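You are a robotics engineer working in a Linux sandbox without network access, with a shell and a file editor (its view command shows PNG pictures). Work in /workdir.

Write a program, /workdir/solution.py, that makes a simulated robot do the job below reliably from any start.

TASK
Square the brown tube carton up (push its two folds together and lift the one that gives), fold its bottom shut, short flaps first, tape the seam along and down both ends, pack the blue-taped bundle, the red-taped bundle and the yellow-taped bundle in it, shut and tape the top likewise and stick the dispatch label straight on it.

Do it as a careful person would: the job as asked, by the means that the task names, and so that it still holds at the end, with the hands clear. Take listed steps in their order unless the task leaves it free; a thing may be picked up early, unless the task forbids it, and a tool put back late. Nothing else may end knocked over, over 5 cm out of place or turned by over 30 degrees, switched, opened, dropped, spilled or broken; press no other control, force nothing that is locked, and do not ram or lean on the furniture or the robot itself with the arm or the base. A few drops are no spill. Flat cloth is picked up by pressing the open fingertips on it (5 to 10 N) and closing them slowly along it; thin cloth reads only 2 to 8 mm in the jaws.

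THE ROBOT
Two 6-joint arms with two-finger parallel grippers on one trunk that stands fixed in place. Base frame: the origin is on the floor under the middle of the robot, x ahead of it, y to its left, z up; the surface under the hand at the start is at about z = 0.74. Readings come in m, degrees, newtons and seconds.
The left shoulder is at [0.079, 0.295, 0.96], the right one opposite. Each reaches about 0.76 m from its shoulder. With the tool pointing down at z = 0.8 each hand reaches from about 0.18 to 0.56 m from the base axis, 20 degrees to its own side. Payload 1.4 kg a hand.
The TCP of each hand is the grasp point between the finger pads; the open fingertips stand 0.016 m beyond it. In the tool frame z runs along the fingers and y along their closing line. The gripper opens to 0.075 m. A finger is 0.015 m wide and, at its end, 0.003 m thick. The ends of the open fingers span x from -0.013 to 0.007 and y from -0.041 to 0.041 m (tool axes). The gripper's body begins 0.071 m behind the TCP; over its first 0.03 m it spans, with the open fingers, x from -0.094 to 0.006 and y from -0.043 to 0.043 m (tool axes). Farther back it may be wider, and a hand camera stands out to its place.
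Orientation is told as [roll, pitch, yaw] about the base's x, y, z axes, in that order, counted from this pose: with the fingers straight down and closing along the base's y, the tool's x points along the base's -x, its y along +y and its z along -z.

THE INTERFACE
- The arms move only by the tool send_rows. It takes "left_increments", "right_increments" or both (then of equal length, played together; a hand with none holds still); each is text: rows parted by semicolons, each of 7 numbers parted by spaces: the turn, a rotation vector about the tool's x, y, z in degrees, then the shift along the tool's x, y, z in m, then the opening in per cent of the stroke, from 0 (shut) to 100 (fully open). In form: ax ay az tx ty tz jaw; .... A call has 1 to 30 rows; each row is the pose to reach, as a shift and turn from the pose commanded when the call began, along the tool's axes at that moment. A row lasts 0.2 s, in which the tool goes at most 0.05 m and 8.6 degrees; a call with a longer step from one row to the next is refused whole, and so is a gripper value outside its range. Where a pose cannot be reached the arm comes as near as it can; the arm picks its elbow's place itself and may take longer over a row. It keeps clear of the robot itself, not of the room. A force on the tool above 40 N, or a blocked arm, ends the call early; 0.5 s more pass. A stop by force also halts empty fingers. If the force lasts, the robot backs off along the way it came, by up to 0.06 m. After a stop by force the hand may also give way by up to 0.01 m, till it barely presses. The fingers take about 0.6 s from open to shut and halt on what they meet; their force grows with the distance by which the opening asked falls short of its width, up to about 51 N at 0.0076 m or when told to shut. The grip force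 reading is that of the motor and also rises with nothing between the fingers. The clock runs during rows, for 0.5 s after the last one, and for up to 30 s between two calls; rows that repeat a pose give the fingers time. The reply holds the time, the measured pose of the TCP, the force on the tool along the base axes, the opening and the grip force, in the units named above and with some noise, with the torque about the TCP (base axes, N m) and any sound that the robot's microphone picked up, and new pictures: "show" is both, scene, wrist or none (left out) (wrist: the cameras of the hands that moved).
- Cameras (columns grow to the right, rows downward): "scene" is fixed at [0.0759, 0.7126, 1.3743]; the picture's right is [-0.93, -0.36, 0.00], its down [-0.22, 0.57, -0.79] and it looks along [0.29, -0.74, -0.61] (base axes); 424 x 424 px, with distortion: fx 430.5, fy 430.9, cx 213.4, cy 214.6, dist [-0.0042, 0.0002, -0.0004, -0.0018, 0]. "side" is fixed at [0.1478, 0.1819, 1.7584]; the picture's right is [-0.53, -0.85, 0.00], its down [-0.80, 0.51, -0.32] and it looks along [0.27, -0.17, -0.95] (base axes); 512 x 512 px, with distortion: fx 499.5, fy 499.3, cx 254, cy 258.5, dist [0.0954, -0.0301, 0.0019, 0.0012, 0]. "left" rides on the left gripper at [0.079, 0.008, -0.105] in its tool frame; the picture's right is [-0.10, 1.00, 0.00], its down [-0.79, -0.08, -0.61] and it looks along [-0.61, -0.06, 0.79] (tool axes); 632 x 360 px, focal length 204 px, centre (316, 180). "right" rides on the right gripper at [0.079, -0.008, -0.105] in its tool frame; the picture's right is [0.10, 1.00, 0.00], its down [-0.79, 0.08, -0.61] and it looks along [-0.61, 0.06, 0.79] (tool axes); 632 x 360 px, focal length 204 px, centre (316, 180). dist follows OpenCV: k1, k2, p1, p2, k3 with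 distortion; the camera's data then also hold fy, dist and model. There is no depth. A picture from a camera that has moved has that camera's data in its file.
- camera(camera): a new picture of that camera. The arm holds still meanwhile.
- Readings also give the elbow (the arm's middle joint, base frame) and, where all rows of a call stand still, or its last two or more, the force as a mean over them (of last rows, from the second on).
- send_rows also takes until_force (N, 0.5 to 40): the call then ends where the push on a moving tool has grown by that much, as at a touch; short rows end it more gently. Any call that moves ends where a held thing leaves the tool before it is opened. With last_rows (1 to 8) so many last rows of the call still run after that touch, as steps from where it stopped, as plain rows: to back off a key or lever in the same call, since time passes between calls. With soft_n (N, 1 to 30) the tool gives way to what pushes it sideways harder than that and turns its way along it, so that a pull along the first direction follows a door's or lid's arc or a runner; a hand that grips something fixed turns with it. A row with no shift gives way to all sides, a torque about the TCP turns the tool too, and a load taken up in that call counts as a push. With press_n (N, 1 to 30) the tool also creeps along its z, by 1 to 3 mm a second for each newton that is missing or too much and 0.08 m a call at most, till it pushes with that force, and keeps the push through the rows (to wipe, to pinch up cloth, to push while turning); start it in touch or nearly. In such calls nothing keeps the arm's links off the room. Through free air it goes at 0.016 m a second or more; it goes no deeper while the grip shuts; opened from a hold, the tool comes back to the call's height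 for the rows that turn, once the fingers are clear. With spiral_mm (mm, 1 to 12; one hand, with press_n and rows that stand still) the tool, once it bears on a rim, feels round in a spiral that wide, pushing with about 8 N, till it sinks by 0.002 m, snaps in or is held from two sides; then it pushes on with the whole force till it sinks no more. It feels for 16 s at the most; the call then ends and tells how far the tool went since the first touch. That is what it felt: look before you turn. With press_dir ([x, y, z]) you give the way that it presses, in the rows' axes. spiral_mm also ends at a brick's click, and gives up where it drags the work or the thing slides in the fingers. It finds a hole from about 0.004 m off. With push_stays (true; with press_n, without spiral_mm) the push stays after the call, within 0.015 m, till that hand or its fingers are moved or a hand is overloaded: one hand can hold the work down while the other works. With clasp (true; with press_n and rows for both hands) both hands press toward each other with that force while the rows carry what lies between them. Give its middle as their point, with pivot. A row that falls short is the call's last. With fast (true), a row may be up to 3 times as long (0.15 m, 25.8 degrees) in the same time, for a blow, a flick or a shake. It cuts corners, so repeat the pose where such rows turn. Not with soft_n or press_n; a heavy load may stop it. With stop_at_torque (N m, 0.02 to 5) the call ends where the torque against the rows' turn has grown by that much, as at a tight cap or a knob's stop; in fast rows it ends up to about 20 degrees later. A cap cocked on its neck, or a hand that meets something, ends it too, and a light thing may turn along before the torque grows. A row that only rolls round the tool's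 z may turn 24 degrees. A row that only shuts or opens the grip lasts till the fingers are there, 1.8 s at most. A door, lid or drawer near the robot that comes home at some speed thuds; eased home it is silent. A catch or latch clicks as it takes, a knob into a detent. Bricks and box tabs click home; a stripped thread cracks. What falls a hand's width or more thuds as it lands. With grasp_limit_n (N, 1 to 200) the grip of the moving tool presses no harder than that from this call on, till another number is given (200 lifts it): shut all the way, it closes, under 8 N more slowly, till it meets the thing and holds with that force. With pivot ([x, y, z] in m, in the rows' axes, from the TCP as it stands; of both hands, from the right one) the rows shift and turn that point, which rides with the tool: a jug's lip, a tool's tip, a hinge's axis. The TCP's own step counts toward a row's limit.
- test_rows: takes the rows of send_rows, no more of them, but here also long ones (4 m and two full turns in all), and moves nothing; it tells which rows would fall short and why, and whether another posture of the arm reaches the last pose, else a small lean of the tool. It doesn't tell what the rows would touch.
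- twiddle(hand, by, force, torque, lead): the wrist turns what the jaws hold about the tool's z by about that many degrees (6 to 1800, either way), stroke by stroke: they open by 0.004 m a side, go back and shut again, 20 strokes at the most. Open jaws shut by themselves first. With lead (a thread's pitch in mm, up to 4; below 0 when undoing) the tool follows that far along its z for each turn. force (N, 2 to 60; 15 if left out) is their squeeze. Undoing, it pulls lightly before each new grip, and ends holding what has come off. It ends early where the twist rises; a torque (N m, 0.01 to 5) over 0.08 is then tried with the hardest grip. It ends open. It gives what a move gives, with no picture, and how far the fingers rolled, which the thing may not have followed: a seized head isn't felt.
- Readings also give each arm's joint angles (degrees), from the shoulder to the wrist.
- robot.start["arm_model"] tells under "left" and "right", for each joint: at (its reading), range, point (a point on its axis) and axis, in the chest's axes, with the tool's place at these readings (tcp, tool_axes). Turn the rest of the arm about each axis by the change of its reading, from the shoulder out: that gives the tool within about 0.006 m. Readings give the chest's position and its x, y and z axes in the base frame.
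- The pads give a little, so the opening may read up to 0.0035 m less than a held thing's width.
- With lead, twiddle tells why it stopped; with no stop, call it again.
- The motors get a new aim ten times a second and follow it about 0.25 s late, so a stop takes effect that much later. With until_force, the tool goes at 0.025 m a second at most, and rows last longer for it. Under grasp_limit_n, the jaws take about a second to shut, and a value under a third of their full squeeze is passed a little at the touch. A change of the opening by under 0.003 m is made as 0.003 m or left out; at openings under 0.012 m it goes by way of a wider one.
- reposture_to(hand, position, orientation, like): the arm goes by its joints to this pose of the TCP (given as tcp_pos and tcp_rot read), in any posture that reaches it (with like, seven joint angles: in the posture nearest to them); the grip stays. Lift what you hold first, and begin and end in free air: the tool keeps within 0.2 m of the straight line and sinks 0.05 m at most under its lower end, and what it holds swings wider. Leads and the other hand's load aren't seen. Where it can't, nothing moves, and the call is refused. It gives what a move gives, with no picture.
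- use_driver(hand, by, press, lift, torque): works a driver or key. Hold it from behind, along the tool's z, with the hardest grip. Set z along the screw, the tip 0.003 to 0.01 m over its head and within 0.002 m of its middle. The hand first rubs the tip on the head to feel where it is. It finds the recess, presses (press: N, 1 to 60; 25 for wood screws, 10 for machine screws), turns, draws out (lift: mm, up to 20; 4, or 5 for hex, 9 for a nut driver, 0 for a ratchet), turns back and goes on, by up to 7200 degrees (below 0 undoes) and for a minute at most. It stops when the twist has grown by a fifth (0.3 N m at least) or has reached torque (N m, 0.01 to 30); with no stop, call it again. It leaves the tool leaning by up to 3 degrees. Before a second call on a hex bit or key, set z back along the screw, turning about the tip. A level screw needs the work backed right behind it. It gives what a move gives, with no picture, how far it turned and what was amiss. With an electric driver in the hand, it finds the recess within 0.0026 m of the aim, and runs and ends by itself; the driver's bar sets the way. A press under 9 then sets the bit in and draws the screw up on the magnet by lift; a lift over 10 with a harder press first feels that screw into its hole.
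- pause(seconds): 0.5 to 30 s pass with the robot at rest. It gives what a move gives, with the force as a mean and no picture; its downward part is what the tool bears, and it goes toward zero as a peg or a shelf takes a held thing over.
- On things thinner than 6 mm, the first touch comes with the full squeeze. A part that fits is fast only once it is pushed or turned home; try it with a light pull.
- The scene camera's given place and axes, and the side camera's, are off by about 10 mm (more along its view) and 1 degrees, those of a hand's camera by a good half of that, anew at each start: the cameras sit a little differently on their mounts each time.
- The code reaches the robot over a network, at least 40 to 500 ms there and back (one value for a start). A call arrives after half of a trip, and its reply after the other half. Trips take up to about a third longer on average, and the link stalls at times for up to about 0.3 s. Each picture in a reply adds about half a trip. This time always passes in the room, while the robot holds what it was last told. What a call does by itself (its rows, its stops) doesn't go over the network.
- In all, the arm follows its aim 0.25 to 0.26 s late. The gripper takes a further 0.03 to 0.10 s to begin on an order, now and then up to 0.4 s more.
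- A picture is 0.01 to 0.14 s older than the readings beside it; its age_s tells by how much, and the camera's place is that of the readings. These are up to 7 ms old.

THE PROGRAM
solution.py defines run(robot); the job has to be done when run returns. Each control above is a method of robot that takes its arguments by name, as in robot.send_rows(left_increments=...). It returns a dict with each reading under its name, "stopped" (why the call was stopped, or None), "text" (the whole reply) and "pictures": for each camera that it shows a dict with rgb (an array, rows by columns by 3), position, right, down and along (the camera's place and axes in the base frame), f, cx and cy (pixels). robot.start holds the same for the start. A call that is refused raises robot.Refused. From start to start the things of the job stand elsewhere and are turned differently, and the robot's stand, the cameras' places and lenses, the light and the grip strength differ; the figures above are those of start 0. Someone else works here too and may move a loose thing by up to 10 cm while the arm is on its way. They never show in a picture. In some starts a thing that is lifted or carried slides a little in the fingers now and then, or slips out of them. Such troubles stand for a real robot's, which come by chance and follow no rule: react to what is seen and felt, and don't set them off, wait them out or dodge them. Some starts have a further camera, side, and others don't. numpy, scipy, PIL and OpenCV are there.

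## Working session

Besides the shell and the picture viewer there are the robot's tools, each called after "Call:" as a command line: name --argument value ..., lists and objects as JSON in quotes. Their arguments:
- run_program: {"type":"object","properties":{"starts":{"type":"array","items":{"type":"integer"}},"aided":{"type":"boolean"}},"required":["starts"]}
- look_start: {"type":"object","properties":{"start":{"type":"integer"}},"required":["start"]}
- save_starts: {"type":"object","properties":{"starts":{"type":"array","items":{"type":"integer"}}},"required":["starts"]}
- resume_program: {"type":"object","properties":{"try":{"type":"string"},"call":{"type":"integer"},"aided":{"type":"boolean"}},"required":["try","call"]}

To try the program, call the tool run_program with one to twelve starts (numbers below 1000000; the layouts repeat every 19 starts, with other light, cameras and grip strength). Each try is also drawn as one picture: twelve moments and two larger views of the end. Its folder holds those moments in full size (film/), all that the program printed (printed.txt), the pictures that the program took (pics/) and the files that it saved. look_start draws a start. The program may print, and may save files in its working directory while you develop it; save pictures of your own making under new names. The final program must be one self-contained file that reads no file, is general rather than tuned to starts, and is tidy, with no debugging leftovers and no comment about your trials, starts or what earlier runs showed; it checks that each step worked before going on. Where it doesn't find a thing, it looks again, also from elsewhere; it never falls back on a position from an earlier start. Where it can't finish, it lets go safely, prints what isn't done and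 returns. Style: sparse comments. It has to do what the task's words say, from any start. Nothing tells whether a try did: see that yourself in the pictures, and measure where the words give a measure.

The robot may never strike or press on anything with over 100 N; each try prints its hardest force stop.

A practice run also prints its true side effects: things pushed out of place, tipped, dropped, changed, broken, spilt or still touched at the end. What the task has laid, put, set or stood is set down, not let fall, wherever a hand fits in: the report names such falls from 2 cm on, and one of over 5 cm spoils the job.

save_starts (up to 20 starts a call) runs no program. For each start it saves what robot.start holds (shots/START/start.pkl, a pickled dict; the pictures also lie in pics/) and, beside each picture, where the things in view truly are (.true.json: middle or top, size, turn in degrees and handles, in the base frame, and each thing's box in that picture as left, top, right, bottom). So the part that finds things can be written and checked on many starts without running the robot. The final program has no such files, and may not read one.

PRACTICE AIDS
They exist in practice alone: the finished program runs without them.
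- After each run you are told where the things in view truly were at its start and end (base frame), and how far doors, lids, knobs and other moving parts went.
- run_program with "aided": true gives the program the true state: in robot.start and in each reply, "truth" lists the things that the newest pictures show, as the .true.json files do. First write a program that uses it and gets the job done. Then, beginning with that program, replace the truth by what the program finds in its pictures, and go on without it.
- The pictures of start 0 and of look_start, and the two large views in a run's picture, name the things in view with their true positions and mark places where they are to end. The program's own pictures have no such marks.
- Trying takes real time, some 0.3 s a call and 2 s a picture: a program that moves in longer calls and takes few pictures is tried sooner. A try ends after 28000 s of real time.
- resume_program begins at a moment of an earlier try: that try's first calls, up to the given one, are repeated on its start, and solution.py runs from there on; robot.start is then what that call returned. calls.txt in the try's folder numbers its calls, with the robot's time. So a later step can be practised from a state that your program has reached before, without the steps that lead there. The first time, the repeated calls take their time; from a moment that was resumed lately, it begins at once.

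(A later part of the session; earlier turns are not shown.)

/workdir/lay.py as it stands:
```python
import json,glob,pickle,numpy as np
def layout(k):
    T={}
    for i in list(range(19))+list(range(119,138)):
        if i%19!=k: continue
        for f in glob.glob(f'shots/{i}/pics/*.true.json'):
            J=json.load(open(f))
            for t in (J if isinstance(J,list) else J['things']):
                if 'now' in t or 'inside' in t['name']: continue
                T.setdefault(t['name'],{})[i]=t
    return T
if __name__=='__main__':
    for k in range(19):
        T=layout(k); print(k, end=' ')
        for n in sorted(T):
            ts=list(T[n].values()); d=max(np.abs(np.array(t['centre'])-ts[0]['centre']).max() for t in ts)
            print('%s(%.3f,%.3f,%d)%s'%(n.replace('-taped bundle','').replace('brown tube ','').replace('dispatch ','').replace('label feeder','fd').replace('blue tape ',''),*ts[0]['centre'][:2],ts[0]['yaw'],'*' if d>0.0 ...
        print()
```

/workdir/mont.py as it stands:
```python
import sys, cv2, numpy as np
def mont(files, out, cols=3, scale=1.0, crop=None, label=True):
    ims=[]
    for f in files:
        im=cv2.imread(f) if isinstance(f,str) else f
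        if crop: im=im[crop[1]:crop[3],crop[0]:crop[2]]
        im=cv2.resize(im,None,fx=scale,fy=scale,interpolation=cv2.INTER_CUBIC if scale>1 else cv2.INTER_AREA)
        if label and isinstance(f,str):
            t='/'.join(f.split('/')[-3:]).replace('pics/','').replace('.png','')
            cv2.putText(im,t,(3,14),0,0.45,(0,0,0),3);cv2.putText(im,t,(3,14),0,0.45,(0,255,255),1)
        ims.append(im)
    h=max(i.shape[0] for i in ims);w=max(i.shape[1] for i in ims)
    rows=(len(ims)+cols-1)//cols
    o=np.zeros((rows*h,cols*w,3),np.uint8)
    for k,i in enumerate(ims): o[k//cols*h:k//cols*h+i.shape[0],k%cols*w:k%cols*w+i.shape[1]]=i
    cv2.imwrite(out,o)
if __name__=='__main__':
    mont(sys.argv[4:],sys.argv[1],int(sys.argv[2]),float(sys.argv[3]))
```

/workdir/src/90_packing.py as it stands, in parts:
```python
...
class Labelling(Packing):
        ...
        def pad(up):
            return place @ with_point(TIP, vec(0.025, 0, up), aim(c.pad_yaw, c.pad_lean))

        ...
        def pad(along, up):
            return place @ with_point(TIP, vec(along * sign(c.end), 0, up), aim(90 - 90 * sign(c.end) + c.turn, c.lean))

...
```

```bash
cd /workdir && ./lg 104_start7 "^ *[0-9]* *[LR]\[\|plan " | sed -n '40,150p' | cut -c1-170
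```

```text
 235   inspect True C(0.394 0.030 88.8) c88 f[ 0 -1 52  1] share [0.72] n 187 true(0.324 0.041 0.871 -91.0)
 241   inspect True C(0.394 0.028 88.2) c88 f[52 -1 52  1] share [0.94] n 115 true(0.324 0.041 0.871 -91.0)
 241   spot (0.472 -0.056 151.8) 50 6.6s
 241 FOLD (0.472 -0.056 151.8)  t=413
 248   inspect True C(0.397 0.030 90.3) c88 f[56  0 52  0] share [0.77] n 350 true(0.324 0.041 0.871 -91.0)
 256 FOLD_NEAR namespace(ease=np.fl  t=452
 266 DRAG namespace(ease=np.fl (0.472 -0.056 151.8)  t=474
 272   inspect True C(0.476 -0.052 151.8) c90 f[85 42 86 48] share [0.79] n 384 true(0.450 -0.117 0.871 -28.0)
 278   inspect True C(0.477 -0.052 151.0) c90 f[85 41 86 36] share [0.83] n 447 true(0.450 -0.118 0.871 -28.0)
 278 TAPE   t=488
 278   spot (0.441 -0.493 61.3) 73 4.7s
 278 TURN_GUN (0.441 -0.493 61.3)  t=488
 284   check tape gun True (0.478 -0.507 4.0) true(0.493 -0.498 0.769 5.0)
 296   check tape gun True (0.440 -0.491 61.8) true(0.455 -0.485 0.769 62.0)
 300   check tape gun True (0.440 -0.493 61.6) true(0.455 -0.485 0.769 62.0)
 312   inspect True C(0.475 -0.048 151.0) c89 f[85 40 86 38] share [0.8] n 400 true(0.450 -0.118 0.871 -28.0)
 316   grip tape gun [-2.3  1.5  0. ] share 0.27 n 70 est [ 0.636 -0.139  1.078] true(0.649 -0.135 1.077 -24.0) tilt 91
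   <324 send_rows> heard: rip, rip
   <325 send_rows> heard: rip, rip
   <329 send_rows> heard: rip, rip, rip
   <330 send_rows> heard: rip
   <331 send_rows> heard: rip, rip, rip
   <332 send_rows> heard: snap
 345   check tape gun True (0.439 -0.494 62.3) true(0.454 -0.487 0.769 63.0)
 348   inspect True C(0.474 -0.050 151.6) c89 f[90 89 90 92] share [0.84] n 355 true(0.450 -0.117 0.871 -28.0)
 355   tape_shows True 
 355   tape_shows False 
 355 TAPE   t=651
 361   check tape gun True (0.439 -0.495 62.1) true(0.454 -0.487 0.769 63.0)
 373   inspect True C(0.475 -0.047 150.4) c90 f[90 89 90 92] share [0.92] n 445 true(0.450 -0.117 0.871 -28.0)
 377   grip tape gun [-3.3  1.5  0. ] share 0.27 n 69 est [ 0.634 -0.135  1.079] true(0.648 -0.132 1.077 -23.0) tilt 91
   <385 send_rows> heard: rip, rip
   <386 send_rows> heard: rip, rip
   <387 send_rows> heard: rip
   <390 send_rows> heard: rip, rip, rip
   <393 send_rows> heard: rip
   <394 send_rows> heard: rip, snap
 406   check tape gun True (0.439 -0.494 62.6) true(0.453 -0.488 0.769 63.0)
 409   inspect True C(0.486 -0.051 151.6) c89 f[90 89 90 92] share [0.84] n 353 true(0.462 -0.117 0.871 -28.0)
 416   tape_shows True 
 416   tape_shows False 
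 416 TAPE   t=788
 422   check tape gun True (0.438 -0.496 62.4) true(0.453 -0.488 0.769 63.0)
 434   inspect True C(0.487 -0.048 150.2) c89 f[90 89 90 91] share [0.89] n 448 true(0.462 -0.117 0.871 -28.0)
 438   grip tape gun [-2.7  1.5 -0.1] share 0.25 n 65 est [ 0.646 -0.137  1.08 ] true(0.659 -0.134 1.077 -23.0) tilt 91
   <446 send_rows> heard: rip, rip
   <447 send_rows> heard: snap, rip, rip
   <448 send_rows> heard: rip
   <451 send_rows> heard: rip, rip, rip, rip
   <454 send_rows> heard: rip, rip
   <455 send_rows> heard: rip, snap
 467   check tape gun True (0.439 -0.497 63.3) true(0.454 -0.491 0.769 64.0)
 470   inspect True C(0.497 -0.056 151.3) c89 f[90 89 90 92] share [0.83] n 354 true(0.473 -0.122 0.871 -29.0)
 477   tape_shows True 
 477   tape_shows False 
 477 TAPE   t=926
 483   check tape gun True (0.439 -0.499 63.1) true(0.454 -0.491 0.769 64.0)
 495   inspect True C(0.499 -0.053 149.6) c89 f[90 89 90 92] share [0.93] n 461 true(0.473 -0.122 0.871 -29.0)
 499   grip tape gun [-3.5  2.5  0.4] share 0.37 n 130 est [ 0.657 -0.142  1.081] true(0.669 -0.139 1.079 -23.0) tilt 91
   <507 send_rows> heard: rip, rip
   <508 send_rows> heard: rip, rip
   <509 send_rows> heard: rip
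   <512 send_rows> heard: rip, rip, rip, rip
   <515 send_rows> heard: rip
   <516 send_rows> heard: rip, snap
 528   check tape gun True (0.438 -0.500 63.7) true(0.452 -0.493 0.769 64.0)
 531   inspect True C(0.509 -0.061 150.3) c89 f[90 89 90 91] share [0.82] n 355 true(0.483 -0.127 0.871 -29.0)
 538   tape_shows True 
 538   tape_shows False 
 538 TAPE   t=1063
 544   check tape gun True (0.437 -0.501 63.4) true(0.452 -0.493 0.769 64.0)
 556   inspect True C(0.510 -0.059 149.2) c89 f[90 90 90 92] share [0.9] n 443 true(0.483 -0.127 0.871 -29.0)
 560   grip tape gun [-3.6  2.8  0.3] share 0.39 n 136 est [ 0.665 -0.149  1.08 ] true(0.678 -0.145 1.077 -23.0) tilt 92
   <568 send_rows> heard: rip, rip
   <569 send_rows> heard: snap, rip, rip
   <570 send_rows> heard: rip
   <573 send_rows> heard: rip, rip, rip, rip
   <576 send_rows> heard: rip
   <577 send_rows> heard: rip, snap
 589   check tape gun True (0.438 -0.502 64.5) true(0.453 -0.496 0.769 65.0)
 592   inspect True C(0.519 -0.065 150.1) c89 f[90 90 90 91] share [0.81] n 351 true(0.493 -0.129 0.871 -30.0)
 599   tape_shows True 
 599   tape_shows True 
 599   tape_shows True 
 599 == turn_over
 599   spot (0.429 -0.129 178.0) 50 6.1s
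 599 SHIFT (0.429 -0.129 178.0)  t=1200
 606   inspect True C(0.522 -0.066 151.0) c88 f[90 90 90 91] share [0.83] n 522 true(0.493 -0.129 0.871 -30.0)
 613   inspect True C(0.436 -0.131 179.1) c88 f[90 90 90 91] share [0.84] n 575 true(0.445 -0.206 0.871 -2.0)
 613 TOPPLE   t=1228
 619   inspect True C(0.432 -0.130 175.7) c89 f[90 90 90 92] share [0.71] n 446 true(0.445 -0.206 0.871 -2.0)
 628   inspect True L(0.440 0.057 -4.6) c90 f[3 3 5 1] share [0.63] n 449 true(0.454 0.068 0.905 -2.0)
 628 == job.stand_up(job.packing)
 628   spot (0.419 0.028 84.6) 5 14.9s
 628 STAND right (0.419 0.028 84.6)  t=1251
 634   inspect True L(0.442 0.061 -2.7) c90 f[3 2 5 3] share [0.93] n 398 true(0.454 0.068 0.905 -2.0)
 643   inspect True C(0.423 0.028 84.7) c91 f[3 1 2 5] share [0.95] n 246 true(0.353 0.041 0.792 85.0)
 643 == pack
 643 PUT_IN blue bundle 1  t=1297
 649   check blue bundle True (0.403 0.664 135.3) true(0.410 0.666 0.758 47.0)
 658   inspect True C(0.423 0.029 84.7) c90 f[4 4 3 0] share [0.91] n 434 true(0.353 0.041 0.792 85.0)
 661   grip blue bundle [ 1.1 -1.1  1.3] share 0.50 n 64 est [0.42  0.006 0.997] true(0.429 0.015 0.999 177.0) tilt 23
 667   shows_inside True 
 667 PUT_IN red bundle -1  t=1345
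 673   check red bundle True (0.290 0.546 -42.7) true(0.297 0.547 0.758 -131.0)
 683   inspect True C(0.429 0.026 87.6) c90 f[ 4  4  3 -2] share [0.92] n 437 true(0.359 0.033 0.792 89.0)
 686   grip red bundle [ 2.6 -0.7  1.2] share 0.53 n 66 est [0.42  0.006 0.998] true(0.429 0.015 0.999 -4.0) tilt 24
 692   shows_inside True 
 692 PUT_IN yellow bundle 0  t=1394
 697   check yellow bundle True (0.355 0.593 -44.8) true(0.356 0.595 0.758 46.0)
 706   inspect True C(0.429 0.026 87.7) c90 f[ 4  4  3 -3] share [0.92] n 439 true(0.359 0.033 0.792 89.0)
```

```bash
cd /workdir && ls runs/104_start7/pics | awk -F_ '{print $1"_"$2}' | grep png | sed -n '1,400p' | tr '\n' ' ' | cut -c1-2500; grep -c camera runs/104_start7/calls.txt; awk '$1<=355 && /camera/' runs/104_start7/calls.txt | wc -l
```

```text
000_left.png 000_right.png 000_scene.png 000_side.png 003_scene.png 004_side.png 008_left.png 011_left.png 013_left.png 015_left.png 018_left.png 020_left.png 023_left.png 025_left.png 027_left.png 031_scene.png 032_side.png 034_right.png 037_right.png 041_right.png 043_right.png 047_right.png 049_right.png 052_right.png 055_right.png 057_right.png 058_scene.png 059_side.png 062_left.png 063_scene.png 064_side.png 066_right.png 067_scene.png 068_side.png 070_left.png 071_scene.png 072_side.png 074_left.png 079_left.png 080_scene.png 081_side.png 083_left.png 084_scene.png 085_side.png 087_left.png 088_scene.png 089_side.png 091_left.png 092_scene.png 093_side.png 095_left.png 096_scene.png 097_side.png 099_left.png 1002_left.png 1004_right.png 1005_scene.png 1006_side.png 100_scene.png 101_side.png 103_left.png 104_scene.png 105_side.png 107_left.png 108_scene.png 109_side.png 123_left.png 124_scene.png 125_side.png 127_left.png 128_scene.png 129_side.png 140_left.png 141_scene.png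 142_side.png 144_left.png 145_scene.png 146_side.png 158_left.png 159_scene.png 160_side.png 166_left.png 167_right.png 168_scene.png 169_side.png 173_left.png 174_right.png 175_scene.png 176_side.png 180_left.png 181_right.png 182_scene.png 183_side.png 199_left.png 200_right.png 201_scene.png 202_side.png 206_left.png 207_right.png 208_scene.png 209_side.png 219_left.png 220_right.png 221_scene.png 222_side.png 227_right.png 228_scene.png 229_side.png 236_right.png 237_scene.png 238_side.png 241_left.png 242_scene.png 243_side.png 247_left.png 248_scene.png 249_side.png 253_right.png 254_scene.png 255_side.png 259_right.png 260_scene.png 261_side.png 265_left.png 266_right.png 267_scene.png 268_side.png 292_left.png 293_scene.png 294_side.png 298_left.png 299_scene.png 300_side.png 304_right.png 305_scene.png 306_side.png 316_right.png 317_scene.png 318_side.png 320_right.png 321_scene.png 322_side.png 331_right.png 332_left.png 333_scene.png 334_side.png 335_left.png 336_right.png 337_scene.png 338_side.png 367_right.png 368_scene.png 369_side.png 370_left.png 371_scene.png 372_side.png 373_scene.png 374_side.png 376_left.png 379_right.png 383_right.png 384_scene.png 385_side.png 394_right.png 395_left.png 396_scene.png 397_side.png 398_left.png 399_right.png 400_scene.png 401_side.png 430_right.png 431_scene.png 432_side.png 433_left.png 434_scene.png 435_side.png 436_scene.png 437_side.png 439_left.png 442_right.png 446_right.png 447_scene.png 448_side.png 457_right.png 458
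396
152
```

```bash
cd /workdir && P=runs/104_start7/pics; python3 mont.py v/m.png 2 1 $P/376_left.png $P/379_right.png $P/373_scene.png $P/374_side.png $P/439_left.png $P/442_right.png
```

```text
(no output)
```

View /workdir/v/m.png

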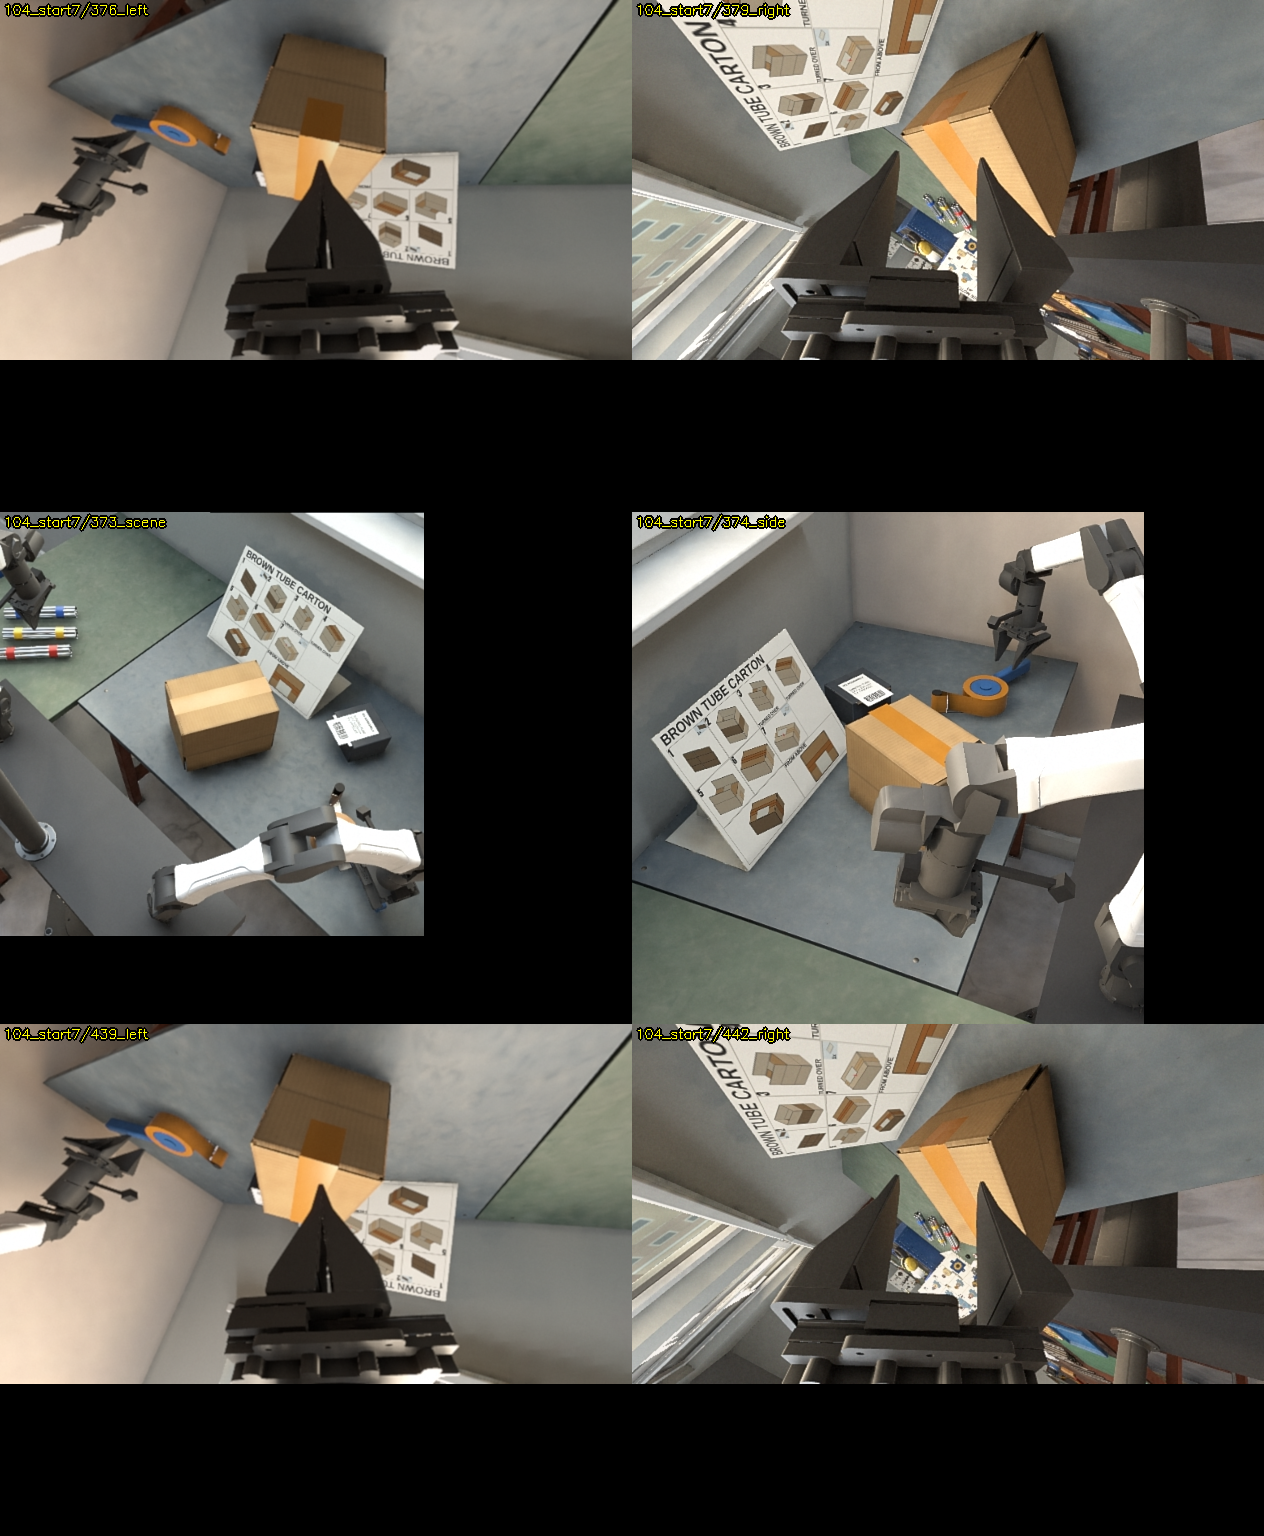

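```bash
cd /workdir && cat > /tmp/a.py <<'E'
import cv2, numpy as np
P='runs/104_start7/pics/'
ims=[]
for f,(x,y) in (('379_right',(262,60)),('442_right',(262,55)),('376_left',(270,60))):
    im=cv2.imread(P+f+'.png'); ims.append(cv2.resize(im[y:y+100,x:x+110],None,fx=4,fy=4,interpolation=cv2.INTER_CUBIC))
cv2.imwrite('v/m.png',np.hstack(ims))
im=cv2.imread(P+'379_right.png')[...,::-1].astype(float)
for p in ((318,104),(320,108),(308,115),(345,95),(350,100),(290,118)): print(p,im[p[1]-1:p[1]+2,p[0]-1:p[0]+2].mean((0,1)).round())
im=cv2.imread(P+'376_left.png')[...,::-1].astype(float)
for p in ((322,118),(280,110),(365,120)): print(p,im[p[1]-1:p[1]+2,p[0]-1:p[0]+2].mean((0,1)).round())
E
python3 /tmp/a.py
```

```text
(318, 104) [161. 108.  64.]
(320, 108) [156. 104.  58.]
(308, 115) [165. 113.  67.]
(345, 95) [144. 108.  69.]
(350, 100) [148. 112.  71.]
(290, 118) [150. 112.  72.]
(322, 118) [90. 55. 18.]
(280, 110) [90. 70. 48.]
(365, 120) [87. 68. 46.]
```

View /workdir/v/m.png

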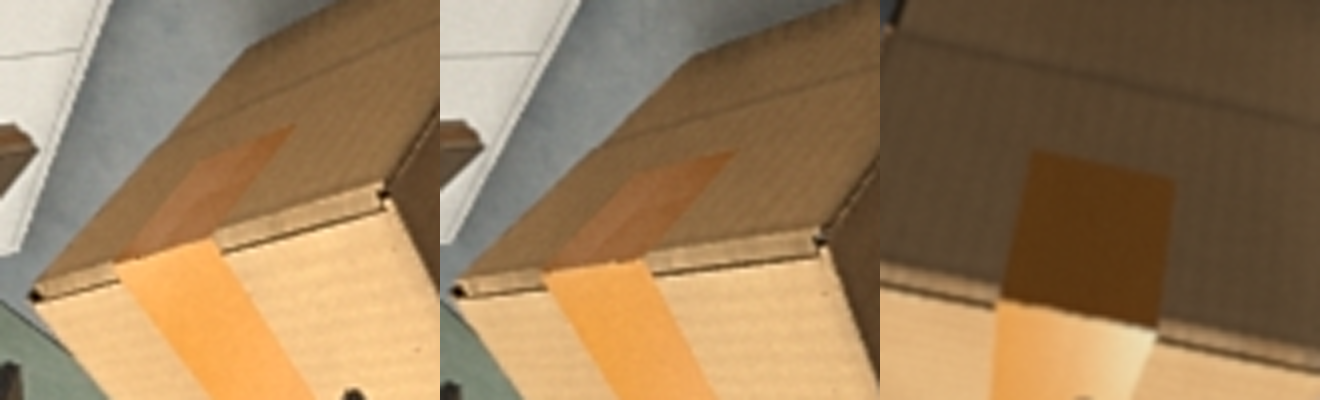

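```bash
cd /workdir && python3 - <<'E'
import cv2,numpy as np
a=cv2.imread('runs/104_start7/o_0316.jpg'); b=cv2.imread('runs/104_start7/o_0661.jpg'); print(a.shape,b.shape)
W=max(a.shape[1],b.shape[1]); cv2.imwrite('v/m.png',np.vstack([np.pad(i,((0,0),(0,W-i.shape[1]),(0,0))) for i in (a,b)]))
E
```

```text
(360, 1984, 3) (360, 1352, 3)
```

View /workdir/v/m.png

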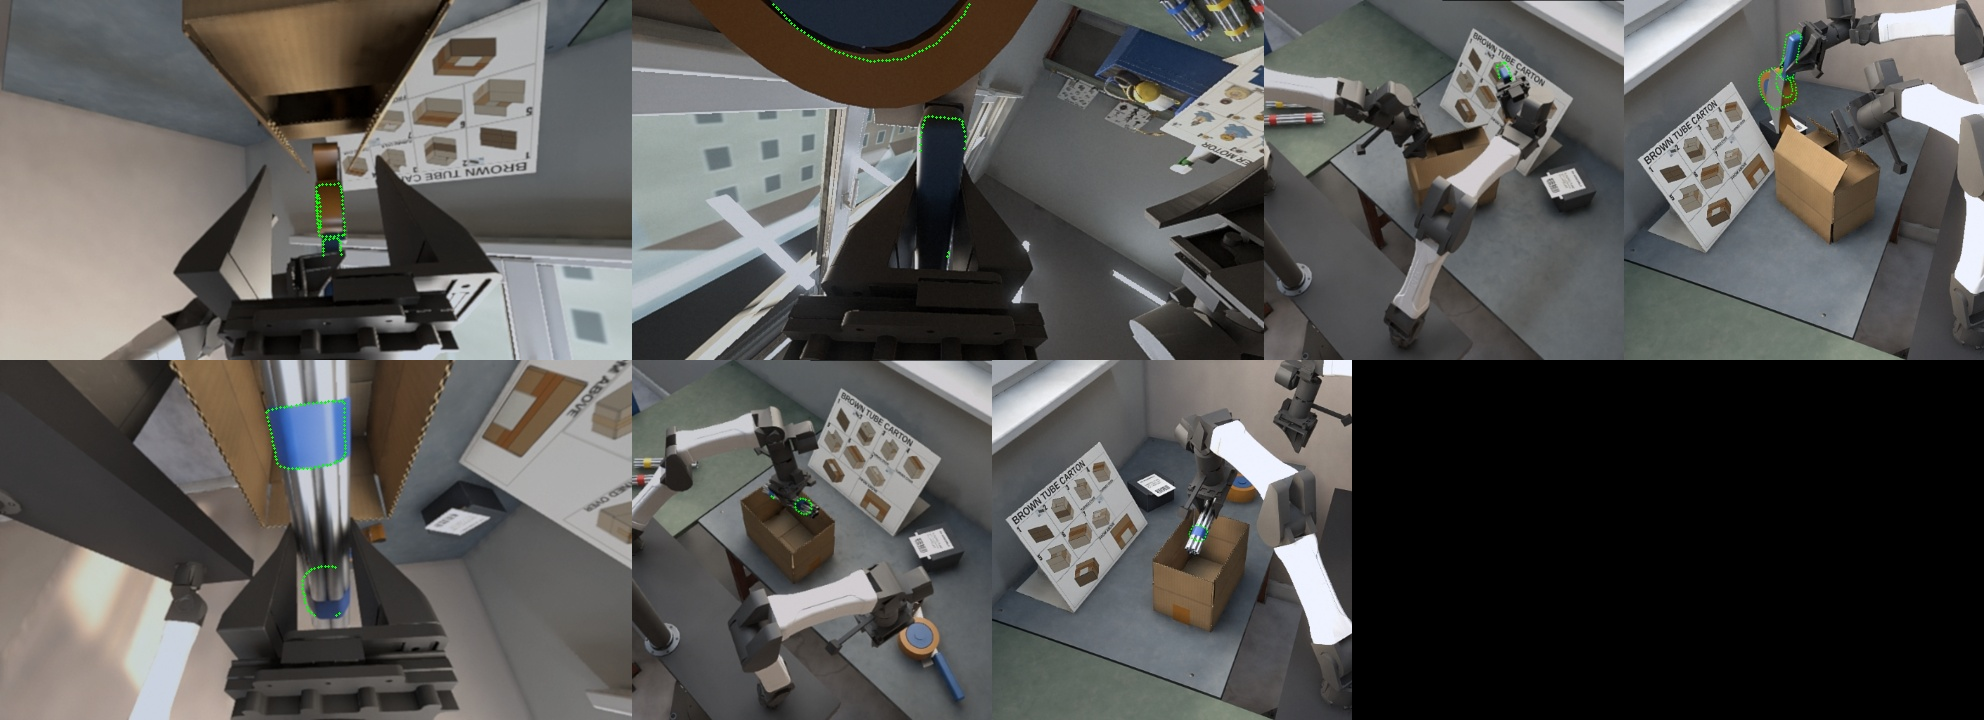

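```bash
cd /workdir && W=230 ./lg 104_start7 | sed -n '/== stick/,$p' | head -40
```

```text
 842 == stick
 842 STICK   t=1696
 842   plan labelling -86 [swing=-3.45 lean=78.8 camera=-0.57 end=0.874 along=9.91e-05 pad_yaw=160 pad_lean=34.8] 0.3s
 842   plan labelling 11 [swing=2.32 lean=63.2 camera=-0.842 end=0.662 along=0.00442 pad_yaw=-60.7 pad_lean=47.2] 0.3s
 842   plan labelling 11 [swing=2.32 lean=63.2 camera=-0.842 end=0.662 along=0.00442 pad_yaw=-60.7 pad_lean=47.2] 0.4s
 842 TAKE_LABEL right namespace(ease=np.fl  t=1696
 844     R[550 -179 934.1] f[0.  0.1 0.1] w25.7 
 848   check label True (0.696 -0.313 -28.0) true(0.714 -0.306 0.815 -117.0)
 849     R[654 -294 814.0] f[ 0.3 -0.2 -0.2] w25.7 
 850     R[654 -292 811.9] f[-0.5  0.2  0.1] w25.7 
 851     R[655 -293 813.2] f[-0.3  0.1  0.3] w25.7 
 852     R[658 -295 826.5] f[ 1.1 -0.1 -2.5] w0.0 lab(716 -306 823 -117)
 853     R[611 -269 932.0] f[-1.1  0.7  0.8] w0.0 lab(660 -278 902 -116)
 856   label_shows None true(0.660 -0.278 0.902 -116.0)
 856 LAY_LABEL right namespace(ease=np.fl  t=1715
 858     L[277 401 984.1] f[-0.4 -0.1  1.5] w22.0 lab(448 -70 902 -121)
 862   label_in_hand (0.001 0.003 0.6) true(0.448 -0.070 0.903 -121.0)
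 862  TROUBLE in go: no way for the left hand
 862 FREE_HANDS   t=1725
 865     R[368 -36 967.9] f[ 0.1  0.2 -0.1] w0.0 lab(411 -47 933 -122)
 871   locate None C(0.457 -0.049 144.6) c90 f[90 89 90 92] share [0.78, 0.63, 0.66, 0.66, 0.75, 0.71, 0.78] n 530 true(0.425 -0.109 0.792 145.0)
 871   plan labelling -28 [swing=2.32 lean=63.2 camera=-0.842 end=0.662 along=0.0137 pad_yaw=-80 pad_lean=65] 0.1s
 871 LAY_LABEL right namespace(ease=np.fl  t=1745
 876   label_in_hand (0.002 0.003 0.6) true(0.442 -0.067 0.903 -123.0)
   <877 send_rows> left hand out of reach, approached as far as the arm can: row 25 (row 25: the arm would meet the other arm; short by 0.012 m and 9
 877  TROUBLE in move: a move was cut short (out of reach)
 877 FREE_HANDS   t=1759
 880     R[399 -55 937.2] f[-0.1  0.   0.1] w0.0 lab(442 -67 902 -123)
 886   locate None C(0.457 -0.048 145.0) c90 f[90 90 90 94] share [0.81, 0.61, 0.66, 0.66, 0.74, 0.73, 0.81] n 513 true(0.425 -0.109 0.792 145.0)
 886   plan labelling -27 [swing=2.32 lean=63.2 camera=-0.842 end=0.171 along=0.00343 pad_yaw=-79.7 pad_lean=65] 0.1s
 886 LAY_LABEL right namespace(ease=np.fl  t=1768
 891   label_in_hand (0.001 0.002 1.1) true(0.448 -0.072 0.902 -123.0)
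   <892 send_rows> left hand out of reach, approached as far as the arm can: row 22 (row 22: the arm would meet the other arm; short by 0.02 m and 8.
 892  TROUBLE in move: a move was cut short (out of reach)
 892 FREE_HANDS   t=1780
 895     R[405 -61 935.9] f[ 0.1  0.  -0.1] w0.0 lab(448 -73 902 -123)
 901   locate None C(0.457 -0.048 144.5) c90 f[90 90 90 96] share [0.83, 0.65, 0.66, 0.66, 0.77, 0.75, 0.83] n 520 true(0.425 -0.109 0.792 145.0)
 901   plan labelling -28 [swing=2.32 lean=63.2 camera=-0.842 end=0.72 along=0.00916 pad_yaw=-79.4 pad_lean=65] 0.1s
 901 LAY_LABEL right namespace(ease=np.fl  t=1789
 906   label_in_hand (0.002 0.002 0.3) true(0.446 -0.069 0.903 -123.0)
```

```bash
cd /workdir && cat dry.py t3.py; python3 lay.py
```

```text
"""offline: plans only, truth layouts"""
from lib import *
from lay import layout
GUNS={0:(0.343,-0.448,5),3:(0.784,-0.093,53),10:(0.343,-0.498,5),11:(0.777,-0.068,50),12:(0.343,-0.598,5),14:(0.343,-0.478,5),15:(0.493,-0.498,5),16:(0.493,-0.498,5),17:(0.393,-0.498,5)}
def world(k,cls):
    job=cls(Fake(start_of(k))); T={n:list(v.values())[0] for n,v in layout(k).items()}
    g=T.get('blue tape gun'); g=(*g['centre'][:2],g['yaw']) if g else GUNS[k]; job.note(GUN,g); F=spot(g[0],g[1],g[2]-5)
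    for b in BUNDLES: t=T[b.name.replace(' ','-taped ')]; job.note(b,(*t['centre'][:2],t['yaw']+90))
    t=T['dispatch label']; job.note(LABEL,(*t['centre'][:2],t['yaw']+90))
    t=T.get('leaflet'); L=spot(*t['centre'][:2],t['yaw']+90) if t and t['centre'][0]>0.3 else F.along(0.32,0.5); L=L.along(-0.096); job.note(LEAFLET,(*L.p[:2],L.yaw))
    job.table=Box(F,(-0.21,-0.23,-1),(0.42,0.82,1)); job.boxes['walls']=[Box(F,(0.4,-2,-1),(1,2,1)),Box(F,(-2,-2,-1),(2,-0.21,1))]
    cells=PLAN+UP*TABLE; m=np.uint8((job.table.distance(cells)<0.005)|(Box(F,(-0.6,0.82,-1),(0.42,1.4,1)).distance(cells)<0.005)&(PLAN[...,0]>0.19))
    job.footing=CELL*(cv2.distanceTransform(m,cv2.DIST_L2,3)-cv2.distanceTransform(1-m,cv2.DIST_L2,3))
    t=T['brown tube carton']; job.place(Lying(spot(*t['centre'][:2],t['yaw']),2)); return job
def cs(c): return ' '.join('%s=%.3g'%(k,v) for k,v in vars(c).items() if k!='ease')
def sp(P): return '(%.2f %.2f %.0f)'%(*P.p[:2],P.yaw)
def parked(job,out):
    for b in sorted(BUNDLES,key=lambda b:-norm(job.at[b.name].p-job.carton.at.p)):
        m=job.best(job.taking,job.at[b.name],b); goal=job.parking_place(b,m.grip)
        if goal: job.note(b,(*goal.p[:2],goal.yaw)); out.append('%s %.0f l%.0f>%s'%(b.name[0],m.ease,m.c.lean,sp(goal)))
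        else: out.append('%s stays %s'%(b.name[0],[int(np.min(x)) for x in job.parking(job.at[b.name],b,m.grip)]))
def why(job,method,*given,c=None,below=15):
    """names the low scores of a plan"""
    c=c or job.best(method,*given).c; found=[]; n=[0]; cls=type(job)
    def add(name,s):
        s=np.ravel(s)
        if s.min()<below: found.append('%d:%s@%d=%.0f'%(n[0],name,s.argmin(),s.min()))
    def ball(s,b,first=0):
        d=b.distance(s.centres[...,first:-3,:])-s.radii[first:-3]; return first+d.reshape(-1,d.shape[-1]).min(0).argmin()
    def ease(*st,beside=None,touch=(),avoid=(),without=()):
        n[0]+=1
        for o in (*st[1:],beside):
            if o: add('apart',st[0].apart(o))
        for s in st:
            h=s.hand[0].upper(); q=s.q-job.offset[s.hand]; lim=np.minimum(q-LOW,HIGH-q)
            add(h+'q%d'%(1+lim.reshape(-1,6).min(0).argmin()),5+3*lim.min(-1)); add(h+'reach',4+1500*s.reach)
            for name,g in job.boxes.items():
                if name not in ('carton',*without):
                    for i,b in enumerate(g): add('%s.%d-%s%d'%(h,ball(s,b),name.split()[0],i),s.gap(b))
            for i,b in enumerate(avoid): add('%s.%d-avoid%d'%(h,ball(s,b),i),s.gap(b))
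            for i,b in enumerate((TABLE_TOP,*touch)): add('%s.%d-%s'%(h,ball(s,b,FINGERS),'touch%d'%(i-1) if i else 'table'),s.gap(b,FINGERS))
        return cls.ease(job,*st,beside=beside,touch=touch,avoid=avoid,without=without)
    def room(box,without=()):
        n[0]+=1; keep=job.boxes
        for name,g in keep.items():
            if name not in ('carton',*without): job.boxes={name:g}; add('room-'+name.split()[0],cls.room(job,box))
        job.boxes=keep; return cls.room(job,box,without)
    def support(box): add('support',15+cls.support(job,box)); return cls.support(job,box)
    job.ease,job.room,job.support=ease,room,support
    try: m=method(*given,c)
    finally: del job.ease,job.room,job.support
    return '%s %.0f [%s] %s'%(method.__name__,np.min(m.ease),cs(c),' '.join(found))
from dry import *
from multiprocessing import Pool
def one(k):
    t=time.time(); job=world(k,Labelling); out=[]; parked(job,out); c=job.carton; out=[]; home=job.at[GUN.name]
    def show(name,at,e,uses):
        out.append('%s %s %.0f'%(name,sp(at),e))
        if e<LOWEST: out.extend('\n    '+w for w in [why(job,*x) for x in uses] if float(w.split()[1])<LOWEST); out.append('\n ')
    squ=lambda at:[(job.cracking,c.but(at=at)),(job.squaring,c.but(at=at)),(job.grasping,c.but(at=at,corner=88),'right')]
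    if min(job.best(job.cracking,c).ease,job.best(job.squaring,c).ease)<12:
        goal,e=job.best_spot(lambda at:squ(at)+[(job.sliding,c,at)],x=(0.25,c.at.p[0],0.6),y=(-0.25,c.at.p[1],0.35),yaw=(c.at.yaw-50,c.at.yaw,c.at.yaw+50)); show('sq',goal,e,squ(goal)+[(job.sliding,c,goal)]); c=c.but(at=goal)
    c=c.but(corner=88)
    for sealed in (False,True):
        job.place(c); more=[job.packing]*sealed
        at,e=job.folding_spot(c,'right',*more); u=Carton(at,sealed=sealed); show('fold',at,e,job.folding_uses(u)+[(job.standing,c,'right',at)]+[(m,u) for m in more])
        job.place(u); at,e=job.taping_spot(u); v=u.but(at=at,flaps=FOLDED); show('tape',at,e,[(job.taping,v),(job.dragging,u.but(flaps=TRAPPED),at)])
        job.place(v); g=job.at[GUN.name]
        if job.best(job.wielding,g).ease<8:
            goal,e=job.best_spot(lambda goal:[(job.turning,g,goal),(job.wielding,goal)],x=(0.22,g.p[0],0.7),y=(-0.65,g.p[1],0),yaw=(20,65,150)); show('gun',goal,e,[(job.turning,g,goal),(job.wielding,goal)]); job.note(GUN,(*goal.p[:2],goal.yaw))
        v=v.but(flaps=SHUT); job.place(v)
        if not sealed:
            ly=lambda at:Lying(at.turned(rz(180)).along(y=0.2),90,OPEN,True); uses=lambda at:[(job.toppling,v.but(at=at)),(job.grasping,ly(at),'right'),(job.shifting,v,at)]
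            at,e=job.best_spot(uses,x=(0.3,0.43,0.6),y=(-0.32,-0.13,0.1),yaw=(140,178,215)); show('topple',at,e,uses(at)); c=ly(at)
    hand=max(HANDS,key=lambda h:job.best(job.labelling,v,h).ease); show('label '+hand,v.at,job.best(job.labelling,v,hand).ease,[(job.labelling,v,hand)])
    show('back',home,job.best(job.turning,job.at[GUN.name],home).ease,[(job.turning,job.at[GUN.name],home)])
    return '%d '%k+' '.join(out)+' %.0fs'%(time.time()-t)
LOWEST=10
if __name__=='__main__':
    for s in Pool(2).imap(one,[int(a) for a in sys.argv[1:]] or range(19)): print(s,flush=True)
0 blue(0.341,0.131,-95) carton(0.345,-0.054,-101) label(0.518,-0.234,-88) fd(0.543,-0.233,-88) leaflet(0.652,0.084,-92) red(0.407,0.256,-101) yellow(0.415,0.342,91) 
1 gun(0.393,-0.548,5) blue(0.366,0.041,-94) carton(0.331,-0.141,-77) label(0.587,-0.348,-93) fd(0.613,-0.349,-93) red(0.408,0.126,-92) yellow(0.420,0.266,133) 
2 ball bearing(0.045,0.450,-180) gun(0.393,-0.598,5) blue(0.552,-0.115,7) carton(0.389,-0.238,-90) label(0.560,-0.427,-106) fd(0.585,-0.434,-106) red(0.377,0.029,-84) yellow(0.332,0.158,-116) 
3 blue(0.378,0.347,-43) carton(0.482,0.205,-42) label(0.759,0.217,-45) leaflet(0.601,0.538,-47) red(0.323,0.437,-38) yellow(0.235,0.526,-31) 
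4 gun(0.443,-0.398,5) blue(0.445,0.186,-94) carton(0.343,-0.011,-71) label(0.705,-0.185,-101) red(0.477,0.265,-89) yellow(0.498,0.382,109) 
5 gun(0.493,-0.498,5) blue(0.435,0.068,86) carton(0.460,-0.090,-90) label(0.685,-0.300,-90) leaflet(0.000,0.799,0) red(0.426,0.141,-94) yellow(0.574,0.281,-51) 
6 gun(0.393,-0.548,5) blue(0.542,-0.088,177) carton(0.383,-0.091,-94) label(0.641,-0.356,-113) fd(0.665,-0.366,-113) red(0.422,0.100,-81) yellow(0.454,0.200,86) 
7 gun(0.493,-0.498,5) blue(0.547,0.083,-86) carton(0.505,-0.138,-95) label(0.714,-0.306,-117) nylon parts holder(0.072,0.542,180) red(0.535,0.157,-92) slotted rotor(0.072,0.614,0) yellow(0.539,0.310,20) 
8 gun(0.343,-0.398,5) blue(0.514,0.013,179) carton(0.302,0.017,-69) label(0.572,-0.189,-111) leaflet(0.674,0.110,-90) red(0.318,0.242,-58) yellow(0.358,0.366,-95) 
9 gun(0.343,-0.598,5) blue(0.388,-0.020,-97) carton(0.253,-0.202,-90) label(0.524,-0.435,-92) fd(0.550,-0.436,-92) leaflet(0.648,-0.123,-91) red(0.380,0.065,-90) yellow(0.444,0.207,140) 
10 blue(0.360,0.103,-88) carton(0.321,-0.119,-99) label(0.517,-0.321,-99) fd(0.542,-0.325,-99) leaflet(0.610,-0.017,-92) red(0.380,0.165,-90) yellow(0.323,0.317,-22) 
11 blue(0.343,0.336,-46) carton(0.424,0.156,-45) label(0.732,0.166,-45) leaflet(0.611,0.483,-45) red(0.293,0.385,-45) yellow(0.220,0.469,139) 
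12 blue(0.517,-0.104,-2) carton(0.259,-0.168,-91) label(0.500,-0.422,-91) fd(0.526,-0.422,-91) leaflet(0.664,-0.102,-92) red(0.270,0.018,76) yellow(0.457,0.207,-115) 
13 gun(0.343,-0.598,5) blue(0.354,0.005,-93) carton(0.278,-0.198,-98) label(0.520,-0.439,-74) fd(0.545,-0.432,-74) leaflet(0.650,-0.122,-94) red(0.380,0.065,-90) yellow(0.433,0.158,-77) 
14 blue(0.398,0.022,-91) carton(0.292,-0.147,-76) label(0.584,-0.354,-87) fd(0.610,-0.352,-87) leaflet(0.651,0.032,-90) red(0.347,0.113,-91) yellow(0.364,0.231,-56) 
15 ball bearing(0.145,0.550,180) blue(0.570,0.088,103) carton(0.432,-0.115,-73) label(0.679,-0.331,-97) red(0.530,0.165,-90) yellow(0.440,0.263,-94) 
16 ball bearing(0.145,0.430,180)* blue(0.507,0.038,95) carton(0.417,-0.134,-90) label(0.654,-0.363,-109) red(0.532,0.106,-89) yellow(0.550,0.195,77) 
17 blue(0.376,0.097,-97) carton(0.360,-0.090,-90) label(0.585,-0.300,-90) red(0.348,0.184,96) yellow(0.426,0.324,135) 
18 gun(0.343,-0.548,5) blue(0.498,0.016,1) carton(0.362,-0.190,-74) label(0.605,-0.357,-72) fd(0.630,-0.349,-72) red(0.367,0.262,-99) yellow(0.265,0.121,-70) 
```

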